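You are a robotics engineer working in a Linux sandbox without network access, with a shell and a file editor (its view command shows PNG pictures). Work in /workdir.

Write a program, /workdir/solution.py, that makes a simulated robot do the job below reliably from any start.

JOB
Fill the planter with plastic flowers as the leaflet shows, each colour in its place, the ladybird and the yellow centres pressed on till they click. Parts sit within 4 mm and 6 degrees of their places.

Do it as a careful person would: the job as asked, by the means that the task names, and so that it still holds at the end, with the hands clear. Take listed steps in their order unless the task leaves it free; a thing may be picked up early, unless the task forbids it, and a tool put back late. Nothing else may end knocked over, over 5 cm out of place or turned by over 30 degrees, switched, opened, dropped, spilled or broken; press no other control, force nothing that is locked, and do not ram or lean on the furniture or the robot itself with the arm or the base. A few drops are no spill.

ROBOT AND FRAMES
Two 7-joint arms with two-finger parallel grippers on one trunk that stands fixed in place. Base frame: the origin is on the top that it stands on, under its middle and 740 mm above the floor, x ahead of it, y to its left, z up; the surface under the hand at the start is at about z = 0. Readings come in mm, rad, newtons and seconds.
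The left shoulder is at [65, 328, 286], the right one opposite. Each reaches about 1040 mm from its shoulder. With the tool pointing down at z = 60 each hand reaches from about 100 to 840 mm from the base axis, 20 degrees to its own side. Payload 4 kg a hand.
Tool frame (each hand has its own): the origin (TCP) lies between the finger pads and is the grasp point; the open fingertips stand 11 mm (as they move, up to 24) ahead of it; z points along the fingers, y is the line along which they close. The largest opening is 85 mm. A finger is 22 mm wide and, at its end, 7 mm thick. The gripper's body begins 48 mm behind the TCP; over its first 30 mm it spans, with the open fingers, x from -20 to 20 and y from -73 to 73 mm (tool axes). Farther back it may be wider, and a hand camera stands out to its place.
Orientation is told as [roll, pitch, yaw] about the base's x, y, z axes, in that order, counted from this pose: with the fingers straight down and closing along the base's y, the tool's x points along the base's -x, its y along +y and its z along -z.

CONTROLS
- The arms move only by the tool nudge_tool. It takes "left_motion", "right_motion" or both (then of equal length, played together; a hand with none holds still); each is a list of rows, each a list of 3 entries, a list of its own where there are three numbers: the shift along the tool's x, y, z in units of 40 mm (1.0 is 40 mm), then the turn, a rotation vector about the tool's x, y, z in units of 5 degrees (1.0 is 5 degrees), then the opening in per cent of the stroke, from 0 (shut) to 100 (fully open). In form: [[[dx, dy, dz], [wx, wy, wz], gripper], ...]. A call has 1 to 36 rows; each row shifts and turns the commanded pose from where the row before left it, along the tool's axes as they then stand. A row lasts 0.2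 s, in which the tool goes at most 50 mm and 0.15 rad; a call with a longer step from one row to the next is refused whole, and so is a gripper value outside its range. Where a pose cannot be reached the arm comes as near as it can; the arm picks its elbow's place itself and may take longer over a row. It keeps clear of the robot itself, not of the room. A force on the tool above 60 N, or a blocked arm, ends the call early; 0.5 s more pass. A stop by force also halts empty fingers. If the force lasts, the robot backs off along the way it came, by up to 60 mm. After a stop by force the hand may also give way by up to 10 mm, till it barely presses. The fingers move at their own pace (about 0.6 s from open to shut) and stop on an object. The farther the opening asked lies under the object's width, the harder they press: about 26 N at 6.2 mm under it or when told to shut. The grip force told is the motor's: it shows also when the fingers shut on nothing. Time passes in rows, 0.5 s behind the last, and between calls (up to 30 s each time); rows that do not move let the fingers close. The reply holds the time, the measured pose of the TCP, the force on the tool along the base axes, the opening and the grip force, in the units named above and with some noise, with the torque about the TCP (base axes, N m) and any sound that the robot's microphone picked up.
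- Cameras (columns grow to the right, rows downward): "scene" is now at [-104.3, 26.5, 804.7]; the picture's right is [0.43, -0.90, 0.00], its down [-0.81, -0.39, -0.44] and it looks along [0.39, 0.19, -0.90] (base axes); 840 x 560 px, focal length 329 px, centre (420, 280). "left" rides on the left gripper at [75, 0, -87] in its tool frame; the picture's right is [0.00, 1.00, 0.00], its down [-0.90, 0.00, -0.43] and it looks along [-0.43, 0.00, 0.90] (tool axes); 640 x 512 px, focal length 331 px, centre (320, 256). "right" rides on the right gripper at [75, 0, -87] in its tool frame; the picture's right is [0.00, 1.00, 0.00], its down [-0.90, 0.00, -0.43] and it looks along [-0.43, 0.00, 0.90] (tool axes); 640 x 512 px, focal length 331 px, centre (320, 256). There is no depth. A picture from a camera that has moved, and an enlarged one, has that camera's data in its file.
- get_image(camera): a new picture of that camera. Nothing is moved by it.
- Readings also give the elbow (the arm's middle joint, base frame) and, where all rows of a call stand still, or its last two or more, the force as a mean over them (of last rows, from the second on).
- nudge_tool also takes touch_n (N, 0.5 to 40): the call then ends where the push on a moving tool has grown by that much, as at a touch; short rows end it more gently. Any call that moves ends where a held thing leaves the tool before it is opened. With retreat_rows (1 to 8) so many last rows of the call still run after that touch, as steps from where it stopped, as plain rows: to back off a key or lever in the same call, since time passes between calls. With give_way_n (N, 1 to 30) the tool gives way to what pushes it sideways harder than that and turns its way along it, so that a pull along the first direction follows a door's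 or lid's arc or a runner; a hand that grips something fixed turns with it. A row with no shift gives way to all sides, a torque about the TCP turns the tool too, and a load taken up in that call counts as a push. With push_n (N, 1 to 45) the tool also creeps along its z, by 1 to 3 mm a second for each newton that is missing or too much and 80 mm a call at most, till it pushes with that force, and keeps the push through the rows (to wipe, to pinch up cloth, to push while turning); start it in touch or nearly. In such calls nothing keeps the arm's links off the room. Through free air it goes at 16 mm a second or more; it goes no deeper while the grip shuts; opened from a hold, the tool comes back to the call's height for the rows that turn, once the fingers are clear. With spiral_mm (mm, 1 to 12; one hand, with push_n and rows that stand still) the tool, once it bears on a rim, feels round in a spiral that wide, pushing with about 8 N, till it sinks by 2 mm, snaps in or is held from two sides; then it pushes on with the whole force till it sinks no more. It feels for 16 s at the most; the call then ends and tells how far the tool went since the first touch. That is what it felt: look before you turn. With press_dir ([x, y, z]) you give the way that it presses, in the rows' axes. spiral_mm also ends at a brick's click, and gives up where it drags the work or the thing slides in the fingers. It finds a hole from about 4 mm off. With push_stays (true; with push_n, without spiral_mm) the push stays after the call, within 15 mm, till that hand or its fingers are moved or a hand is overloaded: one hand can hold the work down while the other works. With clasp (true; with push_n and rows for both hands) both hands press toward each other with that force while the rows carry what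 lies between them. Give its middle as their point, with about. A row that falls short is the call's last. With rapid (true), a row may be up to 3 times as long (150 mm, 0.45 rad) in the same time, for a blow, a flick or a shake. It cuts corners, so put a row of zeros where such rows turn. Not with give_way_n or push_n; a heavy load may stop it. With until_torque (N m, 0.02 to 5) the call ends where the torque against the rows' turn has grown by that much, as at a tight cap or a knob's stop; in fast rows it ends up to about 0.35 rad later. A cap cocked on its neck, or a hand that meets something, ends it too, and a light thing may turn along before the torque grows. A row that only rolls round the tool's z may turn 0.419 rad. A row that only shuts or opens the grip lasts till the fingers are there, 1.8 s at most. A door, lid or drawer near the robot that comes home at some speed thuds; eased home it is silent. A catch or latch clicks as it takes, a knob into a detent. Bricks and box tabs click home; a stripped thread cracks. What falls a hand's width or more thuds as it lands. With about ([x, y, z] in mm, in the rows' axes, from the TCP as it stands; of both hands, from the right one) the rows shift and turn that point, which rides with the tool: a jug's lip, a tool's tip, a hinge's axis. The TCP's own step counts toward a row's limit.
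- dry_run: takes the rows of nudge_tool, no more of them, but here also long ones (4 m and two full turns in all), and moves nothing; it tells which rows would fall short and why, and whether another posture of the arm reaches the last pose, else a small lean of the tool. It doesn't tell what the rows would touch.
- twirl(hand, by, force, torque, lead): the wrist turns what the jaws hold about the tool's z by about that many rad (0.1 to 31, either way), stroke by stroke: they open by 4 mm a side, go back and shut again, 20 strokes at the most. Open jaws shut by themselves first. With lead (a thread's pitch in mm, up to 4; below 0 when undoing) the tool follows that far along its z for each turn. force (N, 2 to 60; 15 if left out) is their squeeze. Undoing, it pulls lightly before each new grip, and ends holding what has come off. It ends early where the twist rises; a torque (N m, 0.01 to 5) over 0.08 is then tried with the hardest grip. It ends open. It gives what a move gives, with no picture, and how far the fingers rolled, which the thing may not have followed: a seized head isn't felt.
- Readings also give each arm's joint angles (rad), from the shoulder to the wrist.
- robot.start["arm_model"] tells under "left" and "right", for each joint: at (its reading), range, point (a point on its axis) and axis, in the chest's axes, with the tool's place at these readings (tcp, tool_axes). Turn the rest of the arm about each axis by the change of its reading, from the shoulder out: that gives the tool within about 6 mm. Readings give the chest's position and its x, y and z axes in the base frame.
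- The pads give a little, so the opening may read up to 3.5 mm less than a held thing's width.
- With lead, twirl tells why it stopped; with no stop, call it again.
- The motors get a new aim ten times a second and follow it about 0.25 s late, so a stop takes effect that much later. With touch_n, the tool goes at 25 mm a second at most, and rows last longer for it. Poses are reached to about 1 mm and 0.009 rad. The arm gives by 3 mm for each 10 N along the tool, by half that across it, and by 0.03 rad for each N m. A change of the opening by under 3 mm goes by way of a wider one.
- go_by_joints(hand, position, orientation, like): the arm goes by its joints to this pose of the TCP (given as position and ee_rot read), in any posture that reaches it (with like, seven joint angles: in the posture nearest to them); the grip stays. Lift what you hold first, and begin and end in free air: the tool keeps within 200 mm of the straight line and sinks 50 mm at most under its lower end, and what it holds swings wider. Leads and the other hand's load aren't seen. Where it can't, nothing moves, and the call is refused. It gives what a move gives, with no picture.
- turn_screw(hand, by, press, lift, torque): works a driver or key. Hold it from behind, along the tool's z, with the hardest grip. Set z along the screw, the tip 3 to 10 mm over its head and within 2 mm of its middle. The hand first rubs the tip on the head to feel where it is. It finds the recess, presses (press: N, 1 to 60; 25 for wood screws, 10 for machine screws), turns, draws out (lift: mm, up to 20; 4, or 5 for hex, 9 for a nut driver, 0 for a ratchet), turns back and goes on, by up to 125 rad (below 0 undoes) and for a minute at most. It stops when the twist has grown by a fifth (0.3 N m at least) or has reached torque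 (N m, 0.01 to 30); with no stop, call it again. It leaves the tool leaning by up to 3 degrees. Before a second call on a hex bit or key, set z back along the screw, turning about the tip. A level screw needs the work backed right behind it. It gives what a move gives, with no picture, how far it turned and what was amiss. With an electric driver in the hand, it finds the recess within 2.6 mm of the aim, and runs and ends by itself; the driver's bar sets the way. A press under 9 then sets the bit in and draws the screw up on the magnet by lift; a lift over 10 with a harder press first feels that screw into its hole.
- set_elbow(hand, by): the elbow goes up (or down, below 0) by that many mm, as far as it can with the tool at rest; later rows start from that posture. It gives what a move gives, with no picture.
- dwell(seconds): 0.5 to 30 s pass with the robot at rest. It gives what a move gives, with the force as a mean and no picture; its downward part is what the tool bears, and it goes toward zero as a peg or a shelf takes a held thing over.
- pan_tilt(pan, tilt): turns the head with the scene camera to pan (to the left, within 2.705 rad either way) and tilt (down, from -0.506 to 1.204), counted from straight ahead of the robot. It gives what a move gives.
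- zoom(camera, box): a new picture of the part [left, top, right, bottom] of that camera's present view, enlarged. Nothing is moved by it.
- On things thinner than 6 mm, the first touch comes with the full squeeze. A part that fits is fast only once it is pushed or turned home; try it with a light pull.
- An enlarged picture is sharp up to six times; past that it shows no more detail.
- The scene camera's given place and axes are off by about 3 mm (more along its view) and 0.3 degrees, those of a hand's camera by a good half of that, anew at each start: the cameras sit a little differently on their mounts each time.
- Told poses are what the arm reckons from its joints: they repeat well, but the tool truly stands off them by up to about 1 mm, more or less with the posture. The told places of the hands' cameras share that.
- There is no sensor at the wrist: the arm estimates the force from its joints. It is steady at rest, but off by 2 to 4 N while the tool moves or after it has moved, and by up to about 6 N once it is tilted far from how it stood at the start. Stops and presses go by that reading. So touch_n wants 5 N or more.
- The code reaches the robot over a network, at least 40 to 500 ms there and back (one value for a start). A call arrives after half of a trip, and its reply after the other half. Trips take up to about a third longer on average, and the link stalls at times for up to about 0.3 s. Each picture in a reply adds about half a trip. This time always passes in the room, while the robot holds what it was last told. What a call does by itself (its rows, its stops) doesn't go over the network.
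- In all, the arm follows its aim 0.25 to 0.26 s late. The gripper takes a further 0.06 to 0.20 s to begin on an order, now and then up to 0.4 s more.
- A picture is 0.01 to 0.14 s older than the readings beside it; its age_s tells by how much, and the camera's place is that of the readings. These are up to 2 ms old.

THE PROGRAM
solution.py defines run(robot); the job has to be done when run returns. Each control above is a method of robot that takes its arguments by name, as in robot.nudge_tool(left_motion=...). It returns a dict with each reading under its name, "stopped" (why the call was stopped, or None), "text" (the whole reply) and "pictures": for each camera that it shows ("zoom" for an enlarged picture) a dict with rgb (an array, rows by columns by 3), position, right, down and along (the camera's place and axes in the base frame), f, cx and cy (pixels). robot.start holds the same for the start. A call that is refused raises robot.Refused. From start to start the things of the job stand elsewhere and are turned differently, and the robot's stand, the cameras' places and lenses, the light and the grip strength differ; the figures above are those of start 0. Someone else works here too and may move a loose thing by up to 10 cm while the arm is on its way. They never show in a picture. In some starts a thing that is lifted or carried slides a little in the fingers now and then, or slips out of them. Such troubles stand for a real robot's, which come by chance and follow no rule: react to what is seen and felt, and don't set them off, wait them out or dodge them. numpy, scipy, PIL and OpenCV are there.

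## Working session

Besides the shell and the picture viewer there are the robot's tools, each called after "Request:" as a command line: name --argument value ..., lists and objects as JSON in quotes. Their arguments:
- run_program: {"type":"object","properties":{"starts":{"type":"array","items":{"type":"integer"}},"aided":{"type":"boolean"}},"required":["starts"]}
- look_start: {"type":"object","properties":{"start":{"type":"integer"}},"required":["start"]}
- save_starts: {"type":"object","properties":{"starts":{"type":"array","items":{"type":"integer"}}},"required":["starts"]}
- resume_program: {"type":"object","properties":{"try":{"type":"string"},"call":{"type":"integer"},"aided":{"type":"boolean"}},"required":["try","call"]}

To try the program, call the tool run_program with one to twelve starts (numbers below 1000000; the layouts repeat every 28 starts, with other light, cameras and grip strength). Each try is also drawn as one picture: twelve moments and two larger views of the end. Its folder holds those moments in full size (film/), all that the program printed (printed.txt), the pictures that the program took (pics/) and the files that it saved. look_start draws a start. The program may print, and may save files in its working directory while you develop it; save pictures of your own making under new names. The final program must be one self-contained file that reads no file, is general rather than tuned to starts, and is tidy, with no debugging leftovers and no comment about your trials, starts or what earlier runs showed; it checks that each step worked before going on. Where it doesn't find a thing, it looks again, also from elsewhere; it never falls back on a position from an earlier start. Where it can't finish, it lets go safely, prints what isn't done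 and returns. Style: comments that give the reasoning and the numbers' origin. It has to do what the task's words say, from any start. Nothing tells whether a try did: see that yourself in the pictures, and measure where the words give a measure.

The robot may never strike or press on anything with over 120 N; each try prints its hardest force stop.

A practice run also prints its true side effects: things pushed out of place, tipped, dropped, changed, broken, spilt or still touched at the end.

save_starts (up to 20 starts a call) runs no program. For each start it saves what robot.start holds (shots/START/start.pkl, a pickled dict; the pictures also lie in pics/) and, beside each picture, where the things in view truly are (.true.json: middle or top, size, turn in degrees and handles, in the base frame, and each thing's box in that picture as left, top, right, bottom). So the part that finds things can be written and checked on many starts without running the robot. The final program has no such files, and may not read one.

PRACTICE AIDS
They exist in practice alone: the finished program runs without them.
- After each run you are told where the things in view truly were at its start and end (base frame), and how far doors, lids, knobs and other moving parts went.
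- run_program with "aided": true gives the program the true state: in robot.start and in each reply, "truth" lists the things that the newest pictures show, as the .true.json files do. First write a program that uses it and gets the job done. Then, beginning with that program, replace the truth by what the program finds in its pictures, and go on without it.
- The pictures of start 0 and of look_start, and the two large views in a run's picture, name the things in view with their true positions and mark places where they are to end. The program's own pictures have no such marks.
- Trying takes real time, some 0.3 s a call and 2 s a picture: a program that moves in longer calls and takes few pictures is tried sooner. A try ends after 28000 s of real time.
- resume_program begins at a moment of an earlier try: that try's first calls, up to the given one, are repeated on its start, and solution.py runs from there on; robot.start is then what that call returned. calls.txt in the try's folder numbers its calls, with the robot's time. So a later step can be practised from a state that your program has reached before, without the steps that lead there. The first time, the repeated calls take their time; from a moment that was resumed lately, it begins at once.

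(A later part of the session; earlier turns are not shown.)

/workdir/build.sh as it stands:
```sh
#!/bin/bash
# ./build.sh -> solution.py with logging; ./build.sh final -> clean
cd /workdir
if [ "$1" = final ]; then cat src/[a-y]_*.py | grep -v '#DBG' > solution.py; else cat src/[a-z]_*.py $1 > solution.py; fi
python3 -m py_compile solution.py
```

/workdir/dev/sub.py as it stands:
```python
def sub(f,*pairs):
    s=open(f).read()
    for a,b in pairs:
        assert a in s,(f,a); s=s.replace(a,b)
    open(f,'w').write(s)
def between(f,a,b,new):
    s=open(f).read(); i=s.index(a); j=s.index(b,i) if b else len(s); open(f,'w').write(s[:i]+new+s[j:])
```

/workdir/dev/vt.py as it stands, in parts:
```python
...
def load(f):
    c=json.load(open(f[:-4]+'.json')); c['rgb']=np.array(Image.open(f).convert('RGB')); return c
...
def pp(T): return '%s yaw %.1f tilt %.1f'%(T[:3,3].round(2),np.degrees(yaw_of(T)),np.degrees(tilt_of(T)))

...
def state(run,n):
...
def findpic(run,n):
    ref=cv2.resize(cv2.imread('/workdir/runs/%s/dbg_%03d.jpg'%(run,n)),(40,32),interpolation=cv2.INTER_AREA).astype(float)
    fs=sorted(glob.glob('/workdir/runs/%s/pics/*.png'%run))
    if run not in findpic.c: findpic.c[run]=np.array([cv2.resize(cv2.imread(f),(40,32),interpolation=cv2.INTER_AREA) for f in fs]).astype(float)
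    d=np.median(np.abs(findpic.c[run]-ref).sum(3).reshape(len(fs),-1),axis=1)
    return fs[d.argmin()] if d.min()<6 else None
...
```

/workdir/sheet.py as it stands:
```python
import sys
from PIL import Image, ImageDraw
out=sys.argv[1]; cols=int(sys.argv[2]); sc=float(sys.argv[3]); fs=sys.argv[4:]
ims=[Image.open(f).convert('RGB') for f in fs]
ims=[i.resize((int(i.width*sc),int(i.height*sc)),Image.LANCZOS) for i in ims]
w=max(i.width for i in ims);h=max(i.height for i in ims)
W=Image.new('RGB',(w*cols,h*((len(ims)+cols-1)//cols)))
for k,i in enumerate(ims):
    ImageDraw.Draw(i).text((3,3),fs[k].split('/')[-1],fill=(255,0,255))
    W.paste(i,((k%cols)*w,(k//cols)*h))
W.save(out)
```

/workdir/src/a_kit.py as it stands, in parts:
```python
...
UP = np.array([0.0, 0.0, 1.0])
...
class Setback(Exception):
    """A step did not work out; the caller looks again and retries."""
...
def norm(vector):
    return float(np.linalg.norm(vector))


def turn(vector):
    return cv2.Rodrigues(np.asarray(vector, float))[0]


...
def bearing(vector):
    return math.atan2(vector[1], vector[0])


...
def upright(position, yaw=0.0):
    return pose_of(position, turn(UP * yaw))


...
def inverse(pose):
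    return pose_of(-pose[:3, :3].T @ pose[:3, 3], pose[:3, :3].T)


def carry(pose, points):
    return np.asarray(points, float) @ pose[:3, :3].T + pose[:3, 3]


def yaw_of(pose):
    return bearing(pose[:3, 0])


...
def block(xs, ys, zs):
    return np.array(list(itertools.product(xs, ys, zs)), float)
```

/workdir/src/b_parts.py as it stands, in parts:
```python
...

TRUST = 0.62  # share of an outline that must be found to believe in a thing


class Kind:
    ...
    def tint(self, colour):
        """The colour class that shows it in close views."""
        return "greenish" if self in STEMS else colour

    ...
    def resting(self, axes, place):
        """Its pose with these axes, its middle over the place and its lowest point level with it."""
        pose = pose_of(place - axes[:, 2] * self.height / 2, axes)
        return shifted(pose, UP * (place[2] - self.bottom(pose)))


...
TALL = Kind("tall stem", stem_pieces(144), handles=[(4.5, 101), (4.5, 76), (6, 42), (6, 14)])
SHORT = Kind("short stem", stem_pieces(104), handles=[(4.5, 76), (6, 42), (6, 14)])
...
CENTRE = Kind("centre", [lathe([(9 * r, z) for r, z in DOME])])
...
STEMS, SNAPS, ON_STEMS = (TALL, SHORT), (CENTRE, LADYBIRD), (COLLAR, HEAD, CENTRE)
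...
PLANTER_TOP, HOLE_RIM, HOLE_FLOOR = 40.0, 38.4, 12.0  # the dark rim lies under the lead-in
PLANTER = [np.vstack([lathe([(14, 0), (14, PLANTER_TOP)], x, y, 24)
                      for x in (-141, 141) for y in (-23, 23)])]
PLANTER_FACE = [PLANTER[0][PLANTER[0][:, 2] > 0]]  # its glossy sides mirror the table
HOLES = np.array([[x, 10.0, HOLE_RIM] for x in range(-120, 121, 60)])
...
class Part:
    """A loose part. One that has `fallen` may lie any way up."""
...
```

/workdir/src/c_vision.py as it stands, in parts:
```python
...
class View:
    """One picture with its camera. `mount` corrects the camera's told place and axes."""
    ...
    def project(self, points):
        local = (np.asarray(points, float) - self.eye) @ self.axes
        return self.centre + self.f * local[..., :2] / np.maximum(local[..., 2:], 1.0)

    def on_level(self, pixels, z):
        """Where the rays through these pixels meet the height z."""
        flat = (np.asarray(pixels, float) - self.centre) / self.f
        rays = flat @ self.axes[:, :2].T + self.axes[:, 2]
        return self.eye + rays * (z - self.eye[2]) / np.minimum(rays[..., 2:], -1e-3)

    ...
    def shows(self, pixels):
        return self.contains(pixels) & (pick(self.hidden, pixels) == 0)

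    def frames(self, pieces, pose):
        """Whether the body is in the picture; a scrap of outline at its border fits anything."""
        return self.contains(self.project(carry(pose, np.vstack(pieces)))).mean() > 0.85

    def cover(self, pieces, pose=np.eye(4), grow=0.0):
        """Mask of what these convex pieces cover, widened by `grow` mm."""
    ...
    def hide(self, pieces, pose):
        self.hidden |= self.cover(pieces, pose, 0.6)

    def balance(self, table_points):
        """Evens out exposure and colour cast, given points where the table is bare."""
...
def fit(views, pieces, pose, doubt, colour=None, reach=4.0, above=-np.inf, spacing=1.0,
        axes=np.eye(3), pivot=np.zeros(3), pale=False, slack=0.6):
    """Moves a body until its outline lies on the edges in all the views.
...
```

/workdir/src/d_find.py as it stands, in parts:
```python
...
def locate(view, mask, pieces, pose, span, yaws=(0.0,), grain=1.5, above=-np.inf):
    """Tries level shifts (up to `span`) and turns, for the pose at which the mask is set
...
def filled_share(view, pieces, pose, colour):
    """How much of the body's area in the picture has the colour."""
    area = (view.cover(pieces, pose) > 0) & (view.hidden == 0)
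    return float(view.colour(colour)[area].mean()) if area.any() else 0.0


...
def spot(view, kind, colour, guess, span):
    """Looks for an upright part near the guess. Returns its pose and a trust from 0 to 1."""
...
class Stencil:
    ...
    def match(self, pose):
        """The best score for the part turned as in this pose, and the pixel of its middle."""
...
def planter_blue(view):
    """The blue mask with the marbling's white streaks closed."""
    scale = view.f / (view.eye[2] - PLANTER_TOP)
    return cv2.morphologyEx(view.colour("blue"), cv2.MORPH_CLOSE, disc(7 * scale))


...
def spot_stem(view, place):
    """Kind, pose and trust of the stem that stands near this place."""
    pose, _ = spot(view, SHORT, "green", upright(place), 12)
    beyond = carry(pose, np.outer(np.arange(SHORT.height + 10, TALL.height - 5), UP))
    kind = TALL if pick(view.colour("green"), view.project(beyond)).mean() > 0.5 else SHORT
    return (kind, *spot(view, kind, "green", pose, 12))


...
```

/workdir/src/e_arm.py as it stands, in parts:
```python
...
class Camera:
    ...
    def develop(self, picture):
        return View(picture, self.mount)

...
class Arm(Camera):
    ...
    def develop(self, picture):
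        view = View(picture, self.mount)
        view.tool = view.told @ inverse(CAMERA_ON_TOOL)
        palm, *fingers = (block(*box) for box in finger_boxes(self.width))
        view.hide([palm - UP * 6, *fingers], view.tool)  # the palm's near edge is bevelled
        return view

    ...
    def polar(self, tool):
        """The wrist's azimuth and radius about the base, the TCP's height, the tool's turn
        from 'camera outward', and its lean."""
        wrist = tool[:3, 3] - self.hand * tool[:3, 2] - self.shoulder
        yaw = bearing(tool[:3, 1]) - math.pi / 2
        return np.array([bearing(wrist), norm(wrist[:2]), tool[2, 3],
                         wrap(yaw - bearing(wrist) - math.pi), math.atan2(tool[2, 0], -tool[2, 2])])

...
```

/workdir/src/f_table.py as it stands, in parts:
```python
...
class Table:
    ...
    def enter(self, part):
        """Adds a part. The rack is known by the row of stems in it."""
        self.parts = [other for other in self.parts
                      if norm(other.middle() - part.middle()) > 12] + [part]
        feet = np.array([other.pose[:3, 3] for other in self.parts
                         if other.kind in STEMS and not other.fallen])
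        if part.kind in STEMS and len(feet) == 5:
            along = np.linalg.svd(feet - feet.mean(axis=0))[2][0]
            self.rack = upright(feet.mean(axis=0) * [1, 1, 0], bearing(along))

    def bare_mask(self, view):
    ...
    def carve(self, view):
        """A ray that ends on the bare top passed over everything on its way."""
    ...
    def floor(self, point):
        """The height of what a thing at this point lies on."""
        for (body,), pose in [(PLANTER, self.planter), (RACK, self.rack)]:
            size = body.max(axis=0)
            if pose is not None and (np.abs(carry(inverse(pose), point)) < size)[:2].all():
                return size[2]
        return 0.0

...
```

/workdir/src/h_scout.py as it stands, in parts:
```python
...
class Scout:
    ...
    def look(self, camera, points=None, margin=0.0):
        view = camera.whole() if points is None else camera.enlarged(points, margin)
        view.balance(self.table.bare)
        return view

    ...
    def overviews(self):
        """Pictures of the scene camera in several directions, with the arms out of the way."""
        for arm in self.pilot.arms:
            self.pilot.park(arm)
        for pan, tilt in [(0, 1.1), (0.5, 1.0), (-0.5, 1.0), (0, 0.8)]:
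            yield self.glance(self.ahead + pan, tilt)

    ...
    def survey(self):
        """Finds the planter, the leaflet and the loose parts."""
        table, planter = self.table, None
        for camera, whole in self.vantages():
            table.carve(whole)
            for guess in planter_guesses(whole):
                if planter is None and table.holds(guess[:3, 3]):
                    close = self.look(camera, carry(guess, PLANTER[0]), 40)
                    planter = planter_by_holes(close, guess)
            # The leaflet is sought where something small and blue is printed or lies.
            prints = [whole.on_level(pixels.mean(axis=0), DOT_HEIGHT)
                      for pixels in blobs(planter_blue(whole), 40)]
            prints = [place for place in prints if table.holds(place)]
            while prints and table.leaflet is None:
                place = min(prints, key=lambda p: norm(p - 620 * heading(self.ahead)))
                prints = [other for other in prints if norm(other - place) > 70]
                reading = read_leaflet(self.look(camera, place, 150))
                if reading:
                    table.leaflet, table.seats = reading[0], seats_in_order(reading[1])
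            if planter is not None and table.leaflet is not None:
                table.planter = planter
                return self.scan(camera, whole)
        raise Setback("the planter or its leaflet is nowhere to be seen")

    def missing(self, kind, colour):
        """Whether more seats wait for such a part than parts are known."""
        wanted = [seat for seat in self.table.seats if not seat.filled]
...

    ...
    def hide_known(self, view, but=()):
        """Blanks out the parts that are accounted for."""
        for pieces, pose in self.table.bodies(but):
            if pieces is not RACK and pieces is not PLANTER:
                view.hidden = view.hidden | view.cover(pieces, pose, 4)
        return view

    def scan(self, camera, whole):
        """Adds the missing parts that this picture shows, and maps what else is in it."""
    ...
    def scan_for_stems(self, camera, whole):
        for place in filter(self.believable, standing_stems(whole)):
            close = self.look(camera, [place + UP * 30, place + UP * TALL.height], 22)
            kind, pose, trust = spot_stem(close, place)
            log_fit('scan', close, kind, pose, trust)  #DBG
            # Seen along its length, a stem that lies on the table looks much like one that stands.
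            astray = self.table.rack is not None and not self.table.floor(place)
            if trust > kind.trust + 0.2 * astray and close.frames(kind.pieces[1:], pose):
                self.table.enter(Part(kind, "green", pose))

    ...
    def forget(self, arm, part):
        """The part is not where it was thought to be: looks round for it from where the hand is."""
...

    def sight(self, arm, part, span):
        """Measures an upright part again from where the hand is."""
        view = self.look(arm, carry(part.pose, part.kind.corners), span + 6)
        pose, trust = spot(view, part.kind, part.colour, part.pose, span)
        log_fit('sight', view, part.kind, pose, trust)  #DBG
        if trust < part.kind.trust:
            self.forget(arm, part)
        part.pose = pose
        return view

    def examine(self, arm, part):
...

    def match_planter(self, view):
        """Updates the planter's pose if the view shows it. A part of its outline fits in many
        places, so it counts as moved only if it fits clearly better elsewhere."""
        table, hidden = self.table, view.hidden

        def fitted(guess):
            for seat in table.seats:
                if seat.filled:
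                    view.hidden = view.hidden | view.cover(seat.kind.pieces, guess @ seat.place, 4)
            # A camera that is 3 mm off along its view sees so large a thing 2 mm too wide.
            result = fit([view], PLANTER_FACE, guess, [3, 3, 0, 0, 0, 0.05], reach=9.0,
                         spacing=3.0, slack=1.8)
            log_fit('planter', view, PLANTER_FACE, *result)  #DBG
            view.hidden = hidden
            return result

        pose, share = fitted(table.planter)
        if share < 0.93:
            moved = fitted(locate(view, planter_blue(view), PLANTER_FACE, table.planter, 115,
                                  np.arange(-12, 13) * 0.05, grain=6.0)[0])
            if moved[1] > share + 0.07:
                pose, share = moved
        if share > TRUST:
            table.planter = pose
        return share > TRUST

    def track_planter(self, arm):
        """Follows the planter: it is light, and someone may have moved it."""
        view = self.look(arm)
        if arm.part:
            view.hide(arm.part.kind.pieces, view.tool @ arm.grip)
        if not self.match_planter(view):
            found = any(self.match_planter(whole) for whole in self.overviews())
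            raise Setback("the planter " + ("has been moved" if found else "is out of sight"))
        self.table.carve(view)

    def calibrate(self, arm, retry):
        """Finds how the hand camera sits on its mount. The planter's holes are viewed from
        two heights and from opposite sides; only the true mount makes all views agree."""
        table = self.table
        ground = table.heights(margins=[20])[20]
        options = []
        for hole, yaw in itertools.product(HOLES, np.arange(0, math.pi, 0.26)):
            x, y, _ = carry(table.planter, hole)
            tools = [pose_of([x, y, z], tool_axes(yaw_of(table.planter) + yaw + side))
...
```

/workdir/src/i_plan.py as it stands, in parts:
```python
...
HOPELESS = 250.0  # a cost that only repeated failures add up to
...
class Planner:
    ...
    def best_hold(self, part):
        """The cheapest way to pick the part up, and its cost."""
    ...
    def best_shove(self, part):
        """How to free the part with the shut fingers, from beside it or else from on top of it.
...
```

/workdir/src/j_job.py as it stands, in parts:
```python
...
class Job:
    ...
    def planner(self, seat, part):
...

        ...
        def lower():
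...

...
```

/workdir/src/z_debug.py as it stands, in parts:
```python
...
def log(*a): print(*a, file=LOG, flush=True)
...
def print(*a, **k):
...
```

```bash
cd /workdir && grep -B7 -A2 DROPPED runs/034_start37/log.txt | cut -c1-190 | tail -24; echo; grep '^#\|PRINT\|=====\|DROPPED\|fallen\|choose\|DRAG' runs/034_start33/log.txt | grep -A44 'DROPPED' | tail -46 | cut -c1-120
```

```text
  . l 1022.0 work_through>attempt>move [542.6, 329.7, 53.4] [0.0, 0.002, -2.681] F [1.0, 2.1, 0.3] w 47.6 25.0 q3 0.0  
  . l 1024.2 travel>follow>move [542.0, 329.4, 206.8] [0.0, 0.002, -2.681] F [1.3, 1.5, 0.3] w 47.6 26.0 q3 0.005  
  . l 1027.0 attempt>put>travel>follow>swing [412.8, 49.2, 207.6] [0.0, 0.0, 2.422] F [-2.3, -3.8, 0.9] w 0.0 20.6 q3 -0.026 stopped (left hand): the held thing left the tool; the commanded 
PRINT The purple head of flower 3: the left arm did not arrive (stopped (left hand): the held thing left the tool; the commanded pose is now the measured one). [1]
===== purple head of flower 3 2 cpu 79 real 757
  . l 1028.5 work_through>attempt>unload>rest [417.4, 55.1, 207.4] [-0.005, -0.002, 2.438] F [0.6, -0.2, 0.3] w 0.0 20.8 q3 -0.019  
  . l 1029.8 unload>release>set_opening>rest [417.4, 55.1, 207.4] [-0.005, -0.002, 2.438] F [1.2, 0.4, 0.3] w 10.0 0.1 q3 -0.019  
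DROPPED [418.04  56.07 183.52] yaw -59.3 tilt 0.4
  . l 1031.5 travel>follow>move [419.9, 59.9, 299.5] [-0.005, 0.002, 2.457] F [2.1, 1.0, -0.4] w 10.0 0.1 q3 -0.021  
  . l 1032.6 travel>follow>move [417.6, 54.2, 299.5] [-0.005, 0.0, 2.456] F [1.6, 0.4, 0.1] w 10.0 0.0 q3 -0.023  
--
  . r 1141.7 attempt>put>travel>follow>swing [430.8, -178.4, 210.9] [0.0, 0.004, -3.075] F [1.0, 0.2, -1.0] w 17.6 25.7 q3 -0.007  
  . r 1145.1 attempt>put>travel>follow>swing [216.9, -172.5, 210.0] [0.0, 0.002, -1.864] F [-1.4, 1.9, -1.1] w 0.0 18.9 q3 -0.024  ['heard: thud']
  . r 1146.1 attempt>put>travel>follow>swing [217.3, -172.4, 210.0] [0.0, 0.002, -1.864] F [2.2, 1.4, -1.4] w 0.0 19.4 q3 -0.024 stopped (right hand): the held thing left the tool; the comma
PRINT The yellow centre of flower 3: the right arm did not arrive (stopped (right hand): the held thing left the tool; the commanded pose is now the measured one). [2]
===== yellow centre of flower 3 2 cpu 88 real 829
  . r 1147.6 work_through>attempt>unload>rest [217.3, -172.4, 210.1] [0.0, 0.002, -1.864] F [0.4, 0.4, -1.3] w 0.0 19.2 q3 -0.024  
  . r 1148.8 unload>release>set_opening>rest [217.3, -172.4, 210.1] [0.0, 0.002, -1.864] F [0.9, 0.0, -1.3] w 10.0 0.1 q3 -0.024  
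DROPPED [ 219.18 -166.64  181.97] yaw 148.9 tilt 20.4
  . r 1150.4 travel>follow>move [216.9, -172.1, 300.7] [0.002, 0.005, -1.866] F [0.8, 2.6, -0.3] w 10.0 0.1 q3 -0.03  
  . r 1151.4 hover>travel>move [218.0, -168.9, 300.2] [0.0, 0.002, -1.864] F [-0.8, -0.6, -1.3] w 10.0 0.0 q3 -0.033  

DROPPED [271.59 -20.27 181.83] yaw 51.0 tilt 0.1
   fallen [(np.float64(2.07), 180, 40), (np.float64(1.87), 0, 40), (np.float64(1.86), 180, 41), (np.float64(1.69), 2, 41
#171 scan lost centre [345.63 -32.98  53.  ] yaw -179.5 tilt 180.0 share 1.00
   fallen [(np.float64(1.57), 180, 40), (np.float64(1.41), 179, 40), (np.float64(1.38), 0, 40), (np.float64(1.25), 35, 4
#172 examine centre [345.57 -32.5   53.  ] yaw 179.3 tilt 180.0 share 0.00
   fallen [(np.float64(1.56), 180, 40), (np.float64(1.4), 179, 40), (np.float64(1.37), 0, 40), (np.float64(1.23), 79, 40
#173 scan lost centre [345.5  -32.43  53.  ] yaw -179.3 tilt 180.0 share 0.00
PRINT The yellow centre of flower 3: it is no longer where it was seen. [3]
===== yellow centre of flower 3 3 cpu 95 real 817
   fallen [(np.float64(2.11), 180, 40), (np.float64(1.95), 143, 40), (np.float64(1.94), 180, 40), (np.float64(1.92), 0, 
#174 scan lost centre [345.72 -31.71  53.  ] yaw -178.2 tilt 180.0 share 1.00
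   fallen [(np.float64(1.58), 180, 40), (np.float64(1.43), 180, 40), (np.float64(1.39), 90, 40), (np.float64(1.39), 0, 4
#175 examine centre [345.47 -32.49  53.  ] yaw -177.8 tilt 180.0 share 0.00
   fallen [(np.float64(1.57), 180, 40), (np.float64(1.4), 180, 40), (np.float64(1.38), 0, 40), (np.float64(1.24), 80, 40
#176 scan lost centre [345.41 -32.42  53.  ] yaw -179.1 tilt 180.0 share 0.00
PRINT The yellow centre of flower 3: it is no longer where it was seen. [4]
===== yellow centre of flower 3 4 cpu 101 real 854
#177 scan lost centre [ 280.23 -764.44    7.  ] yaw 0.0 tilt 0.0 share 0.00
   fallen [(np.float64(1.32), 90, 0), (np.float64(1.12), 0, 0), (np.float64(1.1), 90, 0), (np.float64(1.09), 90, 0)] ove
#178 scan lost centre [ 401.37 -546.11    9.  ] yaw 91.0 tilt 90.0 share 0.64
   fallen [(np.float64(1.17), 90, 0), (np.float64(1.17), 81, 1), (np.float64(1.09), 100, 1), (np.float64(1.08), 90, 0)] 
#179 scan lost centre [ 262.2  -571.11    9.  ] yaw 81.6 tilt 90.0 share 0.62
#180 scan lost centre [ 280.3  -759.44    7.  ] yaw 0.0 tilt 0.0 share 0.00
#181 scan yellow centre [ 253.5  -548.46    0.01] yaw 0.0 tilt 0.0 share 0.00
#182 scan yellow centre [ 280.95 -754.31   -0.05] yaw 0.0 tilt 0.0 share 0.37
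   fallen [(np.float64(1.62), 180, 0), (np.float64(1.54), 145, 0), (np.float64(1.51), 90, 0), (np.float64(1.51), 0, 0)] 
#183 scan lost centre [357.75 -23.3   13.  ] yaw -179.3 tilt 180.0 share 0.91
   fallen [(np.float64(1.38), 180, 40), (np.float64(1.21), 90, 40), (np.float64(1.2), 179, 39), (np.float64(1.18), 156, 
#184 examine centre [345.4  -32.43  53.  ] yaw -179.3 tilt 180.0 share 0.00
PRINT The yellow centre of flower 3: it is no longer where it was seen. [5]
===== yellow centre of flower 3 5 cpu 112 real 940
   fallen [(np.float64(2.14), 180, 0), (np.float64(1.94), 152, 1), (np.float64(1.93), 175, 1), (np.float64(1.91), 0, 0)]
#185 scan lost centre [353.48 -16.82  13.  ] yaw -177.9 tilt 180.0 share 1.00
   fallen [(np.float64(1.49), 180, 40), (np.float64(1.32), 90, 40), (np.float64(1.3), 0, 40), (np.float64(1.28), 180, 39
#186 examine centre [345.54 -32.45  53.  ] yaw 179.7 tilt 180.0 share 0.00
PRINT The yellow centre of flower 3: it is no longer where it was seen. [6]
===== yellow centre of flower 3 6 cpu 118 real 1001
#187 scan lost centre [ 279.46 -764.03    7.  ] yaw 0.0 tilt 0.0 share 0.00
#188 scan lost centre [ 275.1  -768.97    7.  ] yaw 0.0 tilt 0.0 share 0.00
#189 scan yellow centre [ 274.51 -769.58    0.02] yaw 0.0 tilt 0.0 share 0.34
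#190 scan lost centre [ 250.5  -543.57    7.  ] yaw 0.0 tilt 0.0 share 0.00
   fallen [(np.float64(0.94), 90, 0), (np.float64(0.85), 90, 0), (np.float64(0.82), 72, -1), (np.float64(0.8), 108, 1)] 
#191 scan lost centre [ 236.4  -565.57    9.  ] yaw 81.8 tilt 90.0 share 0.00
#192 scan yellow centre [ 251.57 -546.77   -0.  ] yaw 0.0 tilt 0.0 share 0.00
#193 scan yellow centre [ 259.59 -560.15   -0.  ] yaw 0.0 tilt 0.0 share 0.00
```

```bash
cd /workdir && python3 sheet.py pics/a.png 3 0.6 runs/034_start33/dbg_{171,172,173}.jpg runs/034_start34/dbg_{226,227}.jpg runs/034_start41/dbg_217.jpg; grep -B4 -A6 '^#226' runs/034_start34/log.txt | cut -c1-170
```

```text
  . l 1107.2 hover>travel>move [386.8, -59.6, 204.0] [0.0, 0.0, 1.433] F [-2.0, -0.8, -2.3] w 85.3 0.0 q3 -0.023  
  . l 1108.0 attempt>hover>set_opening>rest [386.8, -59.6, 204.1] [0.0, 0.0, 1.433] F [-1.2, -0.7, -2.0] w 85.3 0.1 q3 -0.023  
#224 planter  [275.09  17.     0.  ] yaw -8.1 tilt 0.0 share 0.79
#225 planter  [276.99   3.92   0.  ] yaw -8.2 tilt 0.0 share 0.87
#226 placed leaf collar [395.09   6.1   70.01] yaw -20.8 tilt 0.0 share 0.22
   off [-3.41  8.92  0.01] yaw -12.6 tilt 0.0 trust 0.22
PRINT The teal leaf collar of flower 5: it is not to be seen in its seat. [2]
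===== teal leaf collar of flower 5 3 cpu 107 real 903
  . l 1118.6 attempt>hover>travel>follow>swing [407.0, 66.6, 204.5] [0.004, -0.004, -1.716] F [0.2, 0.9, -2.1] w 85.3 0.2 q3 0.031  
  . l 1119.5 hover>travel>move [407.0, 66.6, 204.5] [0.004, -0.004, -1.716] F [-0.3, 0.5, -2.3] w 85.3 0.0 q3 0.031  
  . l 1120.3 attempt>hover>set_opening>rest [407.0, 66.6, 204.5] [0.004, -0.004, -1.716] F [-0.1, 0.3, -2.6] w 85.3 0.1 q3 0.031  
```

View /workdir/pics/a.png

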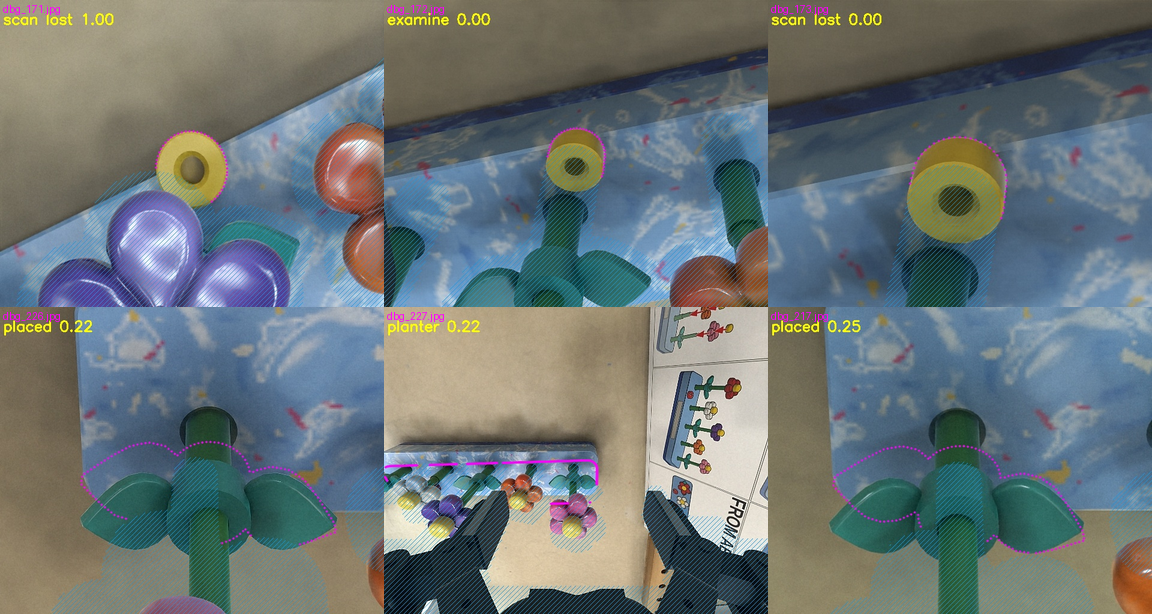

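```bash
cd /workdir && cat > dev/drops.py <<'E'
import re,glob,numpy as np
for d in sorted(glob.glob('/workdir/runs/0[23]*_start*')):
    try: L=open(d+'/log.txt').read().split('\n')
    except: continue
    for i,l in enumerate(L):
        if l.startswith('DROPPED'):
            prev=[x for x in L[max(i-9,0):i] if 'left the tool' in x and x.startswith('  .')]
            if not prev: continue
            seat=[x for x in L[:i] if x.startswith('=====')][-1].split()
            p=np.array(re.findall(r'\[(.*?)\]',l)[0].split(),float)
            nx=[x for x in L[i:] if re.match(r'#\d+ (examine)',x) and float(x.split()[-1])>.72]
            q=np.array(re.findall(r'\[(.*?)\]',nx[0])[0].split(),float) if nx else p*np.nan
            lift=[x for x in L[:i] if 'grasp>set_opening' in x][-1].split()[2]
            print(d[14:],' '.join(seat[2:4]),prev[0].split()[3][-24:],'t+%.1f'%(float(prev[0].split()[2])-float(lift)),'z %.0f'%p[2],'rolled %.0f'%np.hypot(*(q-p)[:2]), nx[0].split()[2] if nx else '')
E
python3 dev/drops.py
```

```text
021_start7 head of empt>unload>travel>swing t+23.0 z 88 rolled 67 head
021_start7 short stem empt>unload>travel>swing t+5.3 z 30 rolled 594 tall
027_start29 head of >put>travel>follow>swing t+9.3 z 183 rolled 74 head
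029_start27 tall stem >put>travel>follow>swing t+7.5 z 182 rolled 141 tall
029_start27 tall stem travel>follow>move t+5.0 z 211 rolled nan 
031_start12 head of travel>follow>move t+3.0 z 32 rolled 2 head
031_start27 head of >put>travel>follow>swing t+9.1 z 182 rolled 109 head
031_start6 leaf collar >put>travel>follow>swing t+6.5 z 317 rolled 9 leaf
031_start6 head of ork_through>attempt>move t+2.8 z 29 rolled 3 head
031_start6 centre of >put>travel>follow>swing t+7.4 z 197 rolled 163 centre
031_start6 centre of load>travel>follow>swing t+5.7 z 190 rolled nan 
032_start11 head of >put>travel>follow>swing t+7.5 z 214 rolled 116 head
032_start5 head of ork_through>attempt>move t+3.1 z 29 rolled 1 head
032_start6 tall stem >put>travel>follow>swing t+7.7 z 182 rolled 126 tall
033_start18 short stem >put>travel>follow>swing t+6.7 z 182 rolled 108 short
033_start23 leaf collar travel>follow>move t+4.0 z 30 rolled 2 leaf
033_start23 head of >put>travel>follow>swing t+10.5 z 183 rolled 137 head
034_start22 head of ork_through>attempt>move t+2.7 z 30 rolled 2 head
034_start33 centre of >put>travel>follow>swing t+6.4 z 182 rolled nan 
034_start34 head of >put>travel>follow>swing t+8.6 z 185 rolled 35 head
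034_start35 short stem >put>travel>follow>swing t+7.8 z 182 rolled 93 short
034_start37 head of >put>travel>follow>swing t+7.3 z 184 rolled 197 head
034_start37 centre of >put>travel>follow>swing t+13.8 z 182 rolled 488 centre
034_start40 centre of load>travel>follow>swing t+13.2 z 66 rolled 64 centre
034_start41 head of travel>follow>move t+4.1 z 177 rolled 13 head
```

```bash
cd /workdir && cat > dev/e40.py <<'E'
exec(open('/workdir/dev/sub.py').read())
between('src/d_find.py','def spot_stem(','def read_leaflet','''def spot_stem(view, place):
    """Kind, pose and trust of the stem that stands near this place. Its length can be told
    only in a picture that would show a tall one's tip."""
    kind, pose, trust = max(((kind, *spot(view, kind, "green", upright(place), 12))
                             for kind in STEMS), key=lambda result: result[2])
    return kind, pose, trust * view.shows(view.project(carry(pose, TALL.pieces[-1]))).all()


''')
E
cat dev/sub.py; cat > dev/t30.py <<'E'
exec(open('/workdir/dev/vt.py').read())
import re
for run in sys.argv[1:]:
    L=open('/workdir/runs/%s/log.txt'%run).read().split('\n')
    bare=block(np.arange(70, 700, 8), np.arange(-700, 600, 8), [0])
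    out=[]
    for l in L:
        m=re.match(r'#(\d+) scan (\w+) stem \[(.*?)\].*share (.*)',l)
        if not m: continue
        f=findpic(run,int(m[1]))
        if not f: continue
        v=View(load(f)); v.balance(bare); p=np.array(m[3].split(),float); p[2]=6
        r=[spot(v,k,'green',upright(p),12) for k in STEMS]
        k,pose,t=spot_stem(v,p)
        out.append('#%s %s%s->T%.2f S%.2f%s'%(m[1],m[2][0],m[4],r[0][1],r[1][1],'' if t else ' X'))
    print(run,' | '.join(out[:16]))
E
python3 dev/e40.py; python3 dev/t30.py 034_start45 034_start35 034_start22 034_start42 033_start18 033_start23 032_start9 032_start5
```

```text
def sub(f,*pairs):
    s=open(f).read()
    for a,b in pairs:
        assert a in s,(f,a); s=s.replace(a,b)
    open(f,'w').write(s)
def between(f,a,b,new):
    s=open(f).read(); i=s.index(a); j=s.index(b,i) if b else len(s); open(f,'w').write(s[:i]+new+s[j:])
034_start45 #1 s1.00->T0.46 S1.00 X | #2 s0.63->T1.00 S0.62 X | #3 t1.00->T0.99 S0.70 X | #4 s0.99->T0.85 S0.99 X | #5 s1.00->T1.00 S1.00 X | #24 s1.00->T0.37 S1.00 | #25 s0.66->T0.87 S0.59 X | #26 s0.38->T0.79 S0.36 X | #27 s0.65->T0.81 S0.62 X | #37 s0.79->T0.99 S0.76 | #38 s0.69->T1.00 S0.67 | #47 t1.00->T1.00 S0.69 | #48 s0.70->T0.99 S0.67 | #49 s0.64->T0.55 S0.63 X | #54 s0.66->T0.35 S0.66 | #55 s0.66->T1.00 S0.66
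034_start35 #1 t1.00->T1.00 S0.70 | #2 t1.00->T1.00 S0.68 | #3 s1.00->T0.44 S1.00 | #4 t1.00->T1.00 S0.83 | #5 s1.00->T0.43 S1.00 | #6 s0.70->T0.39 S0.73 | #62 s0.92->T0.98 S0.89 X | #63 t0.87->T0.86 S0.78 | #64 s0.75->T0.29 S0.78 X | #65 t0.75->T0.75 S0.53 | #66 s0.00->T0.00 S0.00 X | #67 s0.19->T0.12 S0.19 | #76 t1.00->T1.00 S0.68
034_start22 #1 t0.99->T0.99 S0.73 | #2 s1.00->T0.44 S1.00 | #3 t1.00->T1.00 S0.66 | #4 t1.00->T1.00 S0.62 | #5 s1.00->T0.45 S1.00
034_start42 #1 t1.00->T1.00 S0.69 | #2 t1.00->T1.00 S0.68 | #3 t1.00->T1.00 S0.68 | #4 s1.00->T0.44 S1.00 | #5 s1.00->T0.44 S1.00
033_start18 #1 t1.00->T1.00 S0.65 | #2 s1.00->T0.44 S1.00 | #3 t1.00->T1.00 S0.63 | #4 s1.00->T0.52 S1.00 | #5 t1.00->T1.00 S0.69 | #52 s0.44->T0.35 S0.44 | #53 t0.27->T0.27 S0.35 | #54 t0.16->T0.35 S0.40
033_start23 #1 t1.00->T1.00 S0.69 | #2 t1.00->T1.00 S0.68 | #3 s1.00->T0.52 S1.00 | #4 t1.00->T1.00 S0.67 | #43 s1.00->T0.36 S0.65
032_start9 #1 t1.00->T1.00 S0.59 | #2 s1.00->T0.55 S1.00 | #3 t1.00->T1.00 S0.71 | #4 t1.00->T1.00 S0.66 | #5 s1.00->T0.43 S1.00 | #77 s0.55->T0.99 S0.76 | #79 t1.00->T1.00 S0.58 | #117 s0.85->T0.62 S0.72 | #150 s0.47->T0.34 S0.51 | #160 s0.71->T1.00 S0.79 | #165 s0.46->T0.34 S0.54 | #170 s0.73->T0.75 S0.81
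032_start5 #1 t1.00->T1.00 S0.64 | #2 t1.00->T1.00 S0.69 | #3 t1.00->T1.00 S0.69 | #4 s1.00->T0.44 S1.00 | #5 s0.99->T0.47 S1.00
```

```bash
cd /workdir && cat > dev/t31.py <<'E'
exec(open('/workdir/dev/vt.py').read())
import re
for run in sys.argv[1:]:
    L=open('/workdir/runs/%s/log.txt'%run).read().split('\n')
    bare=block(np.arange(70, 700, 8), np.arange(-700, 600, 8), [0])
    out=[]
    for l in L:
        m=re.match(r'#(\d+) sight (\w+) stem \[(.*?)\].*share (.*)',l)
        if not m: continue
        f=findpic(run,int(m[1]))
        if not f: continue
        v=View(load(f)); p=np.array(m[3].split(),float)
        v.balance(bare[np.hypot(*(bare-p)[:,:2].T)>60])
        r=[spot(v,k,'green',upright(p),12) for k in STEMS]
        out.append('%s%s T%.2f S%.2f'%(m[2][0],m[4],r[0][1],r[1][1]))
    print(run,'|'.join(out[:16]))
E
for r in 034_start45 034_start35 034_start22 034_start42 034_start34 034_start41; do python3 dev/t31.py $r & done; wait; nproc
```

```text
034_start22 s1.00 T0.65 S1.00|s1.00 T0.50 S1.00|s1.00 T0.73 S1.00|s0.88 T0.55 S0.88|t0.89 T0.87 S0.88|t0.79 T0.78 S0.72|t1.00 T1.00 S0.79|t1.00 T1.00 S0.61|t1.00 T1.00 S0.75|t1.00 T0.99 S0.83
034_start41 s1.00 T0.64 S1.00|s1.00 T0.57 S1.00|s1.00 T0.51 S1.00|s0.92 T0.58 S0.93|t0.86 T0.84 S0.80|t0.81 T0.82 S0.68|t1.00 T1.00 S0.60|t1.00 T0.99 S0.59|t0.99 T1.00 S0.77|t1.00 T1.00 S0.59
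034_start34 s1.00 T0.63 S1.00|s1.00 T0.59 S1.00|s1.00 T0.45 S1.00|s1.00 T0.53 S1.00|t0.94 T0.93 S0.78|t0.79 T0.78 S0.63|t0.99 T0.99 S0.62|t1.00 T1.00 S0.58|t1.00 T1.00 S0.74|t1.00 T0.99 S0.73
034_start42 s1.00 T0.57 S1.00|s0.88 T0.67 S0.85|s1.00 T0.49 S1.00|s0.87 T0.68 S0.86|t0.84 T0.82 S0.73|t0.78 T0.79 S0.60|t1.00 T1.00 S0.71|t1.00 T1.00 S0.78|t0.83 T0.79 S0.81|t0.92 T0.93 S0.72
034_start35 s1.00 T0.73 S1.00|s1.00 T0.54 S1.00|s1.00 T0.73 S1.00|s1.00 T0.54 S1.00|s0.00 T0.35 S0.00|s1.00 T0.72 S1.00|s1.00 T0.57 S1.00|t1.00 T1.00 S0.75|t1.00 T1.00 S0.76|t0.00 T0.55 S0.00|t1.00 T1.00 S0.80|t1.00 T1.00 S0.59|t0.00 T0.00 S0.00|t1.00 T1.00 S0.80|t1.00 T1.00 S0.62
034_start45 s1.00 T0.70 S1.00|s1.00 T0.58 S1.00|s0.60 T0.99 S0.66|s0.84 T1.00 S0.71|s0.58 T1.00 S0.73|s0.86 T1.00 S0.86|s0.73 T0.98 S0.75|s0.77 T0.99 S0.79|s0.83 T1.00 S0.71|s0.69 T0.99 S0.70|s0.96 T0.68 S0.96|s1.00 T0.56 S1.00|t1.00 T1.00 S0.80|t1.00 T1.00 S0.81
2
```

```bash
cd /workdir && cat > dev/e41.py <<'E'
exec(open('/workdir/dev/sub.py').read())
sub('src/h_scout.py',
('''            # Seen along its length, a stem that lies on the table looks much like one that stands.
            astray = self.table.rack is not None and not self.table.floor(place)
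            if trust > kind.trust + 0.2 * astray and close.frames(kind.pieces[1:], pose):
''','''            if trust > SURE_STEM and close.frames(kind.pieces[1:], pose):
'''),
('''        if trust < part.kind.trust:
            self.forget(arm, part)
        part.pose = pose
        return view
''','''        if part.kind in STEMS and trust < 0.9:
            other = TALL if part.kind is SHORT else SHORT
            if spot(view, other, "green", pose, span)[1] > max(trust + 0.1, SURE_STEM):
                part.kind = other
                raise Setback("the stem is of the other length")
        if trust < part.kind.trust:
            self.forget(arm, part)
        part.pose = pose
'''),
('''                view.hidden = view.hidden | view.cover(pieces, pose, 4)
        return view
''','''                floor = [-np.inf, -np.inf, self.table.floor(pose[:3, 3])]  # a stem's foot is sunk
                pieces = [np.maximum(carry(pose, piece), floor) for piece in pieces]
                view.hidden = view.hidden | view.cover(pieces, grow=4)
        return view
'''),
('''                table.planter = planter
                return self.scan(camera, whole)
''','''                table.planter = planter
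                self.scan(camera, whole)
                if camera is not self.scene or not any(self.missing(stem, "green") for stem in STEMS):
                    return
'''),
)
between('src/h_scout.py','    def match_planter(','    def calibrate(','''    def match_planter(self, view, calibrated):
        """Updates the planter's pose if the view shows it. A part of its outline fits in many
        places, so it counts as moved only if it and its flowers fit clearly better elsewhere."""
        table, hidden = self.table, view.hidden
        planted = [seat for seat in table.seats if seat.filled]

        def fitted(guess):
            for seat in planted:
                view.hidden = view.hidden | view.cover(seat.kind.pieces, guess @ seat.place, 4)
            # To a camera that is off along its view, the planter seems to stand higher or lower.
            pose, share = fit([view], PLANTER_FACE, guess, [3, 3, 3 * (not calibrated), 0, 0, 0.05],
                              reach=9.0, spacing=3.0, slack=1.8)
            log_fit('planter', view, PLANTER_FACE, pose, share)  #DBG
            middle = view.on_level(view.project(carry(pose, UP * PLANTER_TOP)), PLANTER_TOP)
            pose, view.hidden = upright(middle * [1, 1, 0], yaw_of(pose)), hidden
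            flowers = [filled_share(view, seat.kind.pieces[seat.kind in STEMS:], pose @ seat.place,
                                    seat.kind.tint(seat.colour)) for seat in planted]
            log('   flowers %.2f' % np.mean(flowers or 0))  #DBG
            return pose, share, share + np.mean(flowers or 0)

        pose, share, score = fitted(table.planter)
        if share < 0.93:
            moved = fitted(locate(view, planter_blue(view), PLANTER_FACE, table.planter, 115,
                                  np.arange(-12, 13) * 0.05, grain=6.0)[0])
            if moved[2] > score + 0.07:
                pose, share, _ = moved
        if share > TRUST:
            table.planter = pose
        return share > TRUST

    def track_planter(self, arm):
        """Follows the planter: it is light, and someone may have moved it."""
        view = self.look(arm)
        if arm.part:
            view.hide(arm.part.kind.pieces, view.tool @ arm.grip)
        if not self.match_planter(view, arm.calibrated):
            found = any(self.match_planter(whole, False) for whole in self.overviews())
            raise Setback("the planter " + ("has been moved" if found else "is out of sight"))
        self.table.carve(view)

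''')
sub('src/b_parts.py',('''TRUST = 0.62  # share of an outline that must be found to believe in a thing
''','''TRUST = 0.62  # share of an outline that must be found to believe in a thing
SURE_STEM = 0.85  # a stem's sides alone, which fit any green line, are about 0.7 of its outline
'''))
sub('src/f_table.py',('''        self.parts = [other for other in self.parts
                      if norm(other.middle() - part.middle()) > 12] + [part]
''','''        self.parts = [other for other in self.parts if other.colour != part.colour
                      or norm((other.middle() - part.middle())[:2]) > 17] + [part]
'''),('''            along = np.linalg.svd(feet - feet.mean(axis=0))[2][0]
            self.rack = upright(feet.mean(axis=0) * [1, 1, 0], bearing(along))
''','''            _, spreads, axes = np.linalg.svd(feet - feet.mean(axis=0))
            if spreads[0] < 160 and spreads[1] < 15:  # five in a line, 46 mm apart, give 145 and 0
                self.rack = upright(feet.mean(axis=0) * [1, 1, 0], bearing(axes[0]))
'''))
E
python3 dev/e41.py; cat > dev/t32.py <<'E'
exec(open('/workdir/dev/vt.py').read())
def log_fit(tag,view,k,pose,share): print('   ',pp(pose),'%.2f'%share,end='')
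def log(*a): print(*a)
for run,st,n,prior,cal in [('034_start34',2,224,(276,17,-8.1),True),('034_start34',2,227,(277,3.9,-8.2),True),('034_start35',1,29,(249.6,29.9,170.9),False),('034_start35',1,34,(243.9,31.3,170.7),False),('034_start35',1,45,(243.7,31.6,170.6),False)]:
    job=state(run,st); f=findpic(run,n); pic=load(f)
    arm=[a for a in job.arms if a.name in f.split('/')[-1]][0]; arm.width=85
    if not cal: arm.mount=np.zeros(6)
    v=arm.develop(pic); v.balance(job.table.bare); job.table.planter=upright([*prior[:2],0],math.radians(prior[2]))
    t=time.time(); print(run,n); print(job.scout.match_planter(v,cal),pp(job.table.planter),time.time()-t)
E
python3 dev/t32.py
```

```text
034_start34 224
    [275.09  17.     0.  ] yaw -8.1 tilt 0.0 0.81   flowers 0.55
    [277.     3.92   0.  ] yaw -8.1 tilt 0.0 0.88   flowers 0.31
True [275.09  17.     0.  ] yaw -8.1 tilt 0.0 1.2371234893798828
034_start34 227
    [272.66   0.02   0.  ] yaw -6.8 tilt 0.0 0.24   flowers 0.16
    [276.67  32.38   0.  ] yaw -8.1 tilt 0.0 0.87   flowers 0.23
True [276.67  32.38   0.  ] yaw -8.1 tilt 0.0 1.2754991054534912
034_start35 29
    [245.39  30.8   -1.98] yaw 171.0 tilt 0.0 0.57   flowers 0.00
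    [255.39  19.71  10.53] yaw 171.0 tilt 0.0 0.88   flowers 0.00
True [257.66  24.69   0.  ] yaw 171.0 tilt 0.0 0.7787697315216064
034_start35 34
    [238.52  20.31  11.76] yaw 170.8 tilt 0.0 0.95   flowers 0.00
True [234.29  27.13   0.  ] yaw 170.8 tilt 0.0 0.16048717498779297
034_start35 45
    [240.8   20.75  11.63] yaw 170.8 tilt 0.0 0.95   flowers 0.00
True [235.17  27.56   0.  ] yaw 170.8 tilt 0.0 0.1584634780883789
```

```bash
cd /workdir && python3 sheet.py pics/a.png 2 0.9 runs/034_start35/dbg_034.jpg runs/034_start34/dbg_225.jpg
```

```text
(no output)
```

View /workdir/pics/a.png

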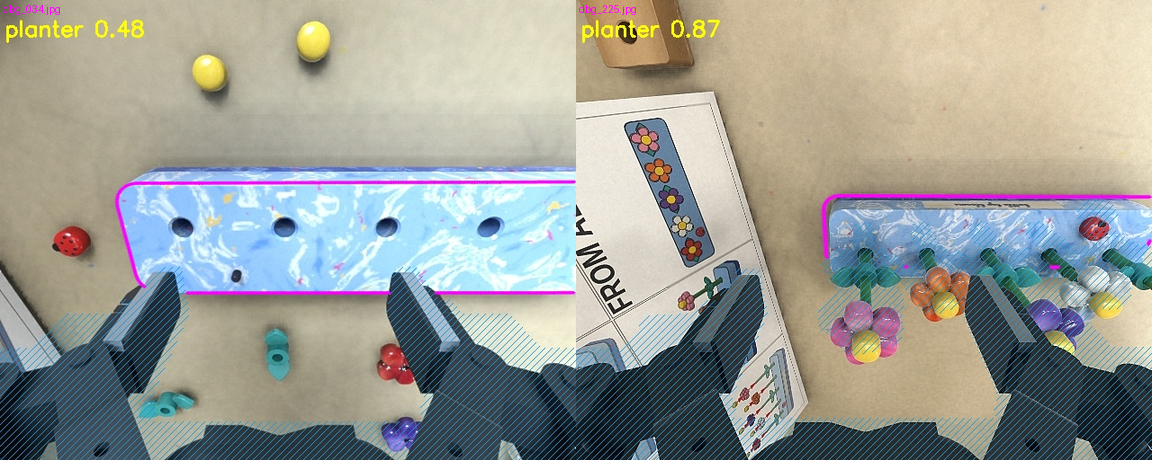

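```bash
cd /workdir && cat > dev/e42.py <<'E'
exec(open('/workdir/dev/sub.py').read())
between('src/h_scout.py','    def match_planter(','    def calibrate(','''    def match_planter(self, view):
        """Updates the planter's pose if the view shows it. Its glossy sides look like its top or
        like the table, so both outlines are tried. A part of an outline fits in many places, so
        it counts as moved only if it and its flowers fit clearly better elsewhere."""
        table, hidden = self.table, view.hidden
        planted = [seat for seat in table.seats if seat.filled]
        fits = []
        for moved, shape in itertools.product((False, True), (PLANTER_FACE, PLANTER)):
            guess = table.planter
            if moved:
                guess, _ = locate(view, planter_blue(view), shape, guess, 115,
                                  np.arange(-12, 13) * 0.05, grain=6.0)
            for seat in planted:
                view.hidden = view.hidden | view.cover(seat.kind.pieces, guess @ seat.place, 4)
            pose, share = fit([view], shape, guess, [3, 3, 0, 0, 0, 0.05], reach=9.0, spacing=3.0,
                              slack=1.8)
            log_fit('planter', view, shape, pose, share)  #DBG
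            view.hidden = hidden
            flowers = [filled_share(view, seat.kind.pieces, pose @ seat.place,
                                    seat.kind.tint(seat.colour)) for seat in planted]
            log('   flowers %.2f' % np.mean(flowers or 0))  #DBG
            fits.append((share + np.mean(flowers or 0) - 0.07 * moved, share, pose))
            if share > 0.93 and not moved:
                break
        _, share, pose = max(fits, key=lambda result: result[0])
        if share > TRUST:
            table.planter = pose
        return share > TRUST

    def track_planter(self, arm):
        """Follows the planter: it is light, and someone may have moved it."""
        view = self.look(arm)
        if arm.part:
            view.hide(arm.part.kind.pieces, view.tool @ arm.grip)
        if not self.match_planter(view):
            found = any(self.match_planter(whole) for whole in self.overviews())
            raise Setback("the planter " + ("has been moved" if found else "is out of sight"))
        self.table.carve(view)

''')
sub('src/b_parts.py',('  # its glossy sides mirror the table',''))
E
python3 dev/e42.py; sed -i 's/match_planter(v,cal)/match_planter(v)/' dev/t32.py; python3 dev/t32.py; grep -h "^#.* planter" runs/03[234]*/log.txt | awk '{print $NF}' | sort -n | awk '{a[NR]=$1}END{print NR,a[int(NR*.02)],a[int(NR*.05)],a[int(NR*.1)],a[int(NR*.2)],a[int(NR*.3)]}'
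```

```text
034_start34 224
    [275.09  17.     0.  ] yaw -8.1 tilt 0.0 0.81   flowers 0.55
    [275.45  17.78   0.  ] yaw -8.2 tilt 0.0 0.99   flowers 0.56
True [275.45  17.78   0.  ] yaw -8.2 tilt 0.0 0.8509502410888672
034_start34 227
    [272.66   0.02   0.  ] yaw -6.8 tilt 0.0 0.24   flowers 0.20
    [272.97   2.02   0.  ] yaw -8.0 tilt 0.0 0.83   flowers 0.21
    [276.67  32.38   0.  ] yaw -8.1 tilt 0.0 0.87   flowers 0.22
    [275.3   17.84   0.  ] yaw -8.2 tilt 0.0 1.00   flowers 0.50
True [275.3   17.84   0.  ] yaw -8.2 tilt 0.0 2.4446003437042236
034_start35 29
    [247.09  29.14   0.  ] yaw 171.0 tilt 0.0 0.50   flowers 0.00
    [247.06  30.46   0.  ] yaw 171.2 tilt 0.0 0.93   flowers 0.00
    [246.26  23.79   0.  ] yaw 171.0 tilt 0.0 0.52   flowers 0.00
    [247.06  30.46   0.  ] yaw 171.2 tilt 0.0 0.93   flowers 0.00
True [247.06  30.46   0.  ] yaw 171.2 tilt 0.0 1.2290608882904053
034_start35 34
    [246.92  28.12   0.  ] yaw 170.8 tilt 0.0 0.51   flowers 0.00
    [247.36  28.94   0.  ] yaw 170.8 tilt 0.0 1.00   flowers 0.00
True [247.36  28.94   0.  ] yaw 170.8 tilt 0.0 0.2751343250274658
034_start35 45
    [247.43  24.98   0.  ] yaw 172.6 tilt 0.0 0.59   flowers 0.00
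    [248.19  29.29   0.  ] yaw 170.7 tilt 0.0 1.00   flowers 0.00
True [248.19  29.29   0.  ] yaw 170.7 tilt 0.0 0.2847716808319092
1136 0.57 0.81 0.88 0.92 0.97
```

```bash
cd /workdir && cat > dev/t33.py <<'E'
exec(open('/workdir/dev/vt.py').read())
job=state('034_start33',3); t=job.table
seat=next(s for s in t.seats if not s.checked); print(seat, carry(inverse(t.planter),[345.5,-32.4,40]))
rng=np.random.default_rng(0)
for xy in [carry(inverse(t.planter),[345.5,-32.4,40])[:2],(0,-10),(0,27),(30,10),(-30,10),(90,0),(-60,-20),(-75,-5),(140,10)]:
  for tilt in (0,180):
    pose=CENTRE.resting(turn([0,math.radians(tilt),0]),carry(t.planter,[*xy,40]))
    p=Part(CENTRE,'yellow',pose,True); t.parts.append(p); t0=time.time()
    pl=job.planner(seat,p); h,c=pl.best_hold(p)
    msg=h and (h.arm.name,np.degrees(h.arm.polar(h.tool)[3:]).round())
    if c>HOPELESS:
        try: s=pl.best_shove(p); msg=('shove',s[2],s[3])
        except Setback as e: msg=e
    print(np.round(xy),tilt,'%.0f'%c,msg,'%.1fs'%(time.time()-t0)); t.parts.remove(p)
E
python3 dev/t33.py; ./build.sh
```

```text
yellow centre of flower 3 [11.66 34.44 40.  ]
[12. 34.] 0 inf it lies where the fingers cannot get at it 2.0s
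[12. 34.] 180 inf it lies where the fingers cannot get at it 1.6s
[  0 -10] 0 inf it lies where the fingers cannot get at it 2.0s
[  0 -10] 180 inf it lies where the fingers cannot get at it 1.5s
[ 0 27] 0 inf it lies where the fingers cannot get at it 2.0s
[ 0 27] 180 inf it lies where the fingers cannot get at it 1.6s
[30 10] 0 inf it lies where the fingers cannot get at it 2.0s
[30 10] 180 inf it lies where the fingers cannot get at it 1.4s
[-30  10] 0 inf it lies where the fingers cannot get at it 2.0s
[-30  10] 180 inf it lies where the fingers cannot get at it 1.6s
[90  0] 0 inf it lies where the fingers cannot get at it 1.8s
[90  0] 180 inf it lies where the fingers cannot get at it 1.3s
[-60 -20] 0 inf it lies where the fingers cannot get at it 1.9s
[-60 -20] 180 inf it lies where the fingers cannot get at it 1.5s
[-75  -5] 0 inf it lies where the fingers cannot get at it 2.0s
[-75  -5] 180 inf it lies where the fingers cannot get at it 1.6s
[140  10] 0 18 ('right', array([-103.,  -20.])) 0.9s
[140  10] 180 134 ('right', array([-70., -55.])) 0.6s
```

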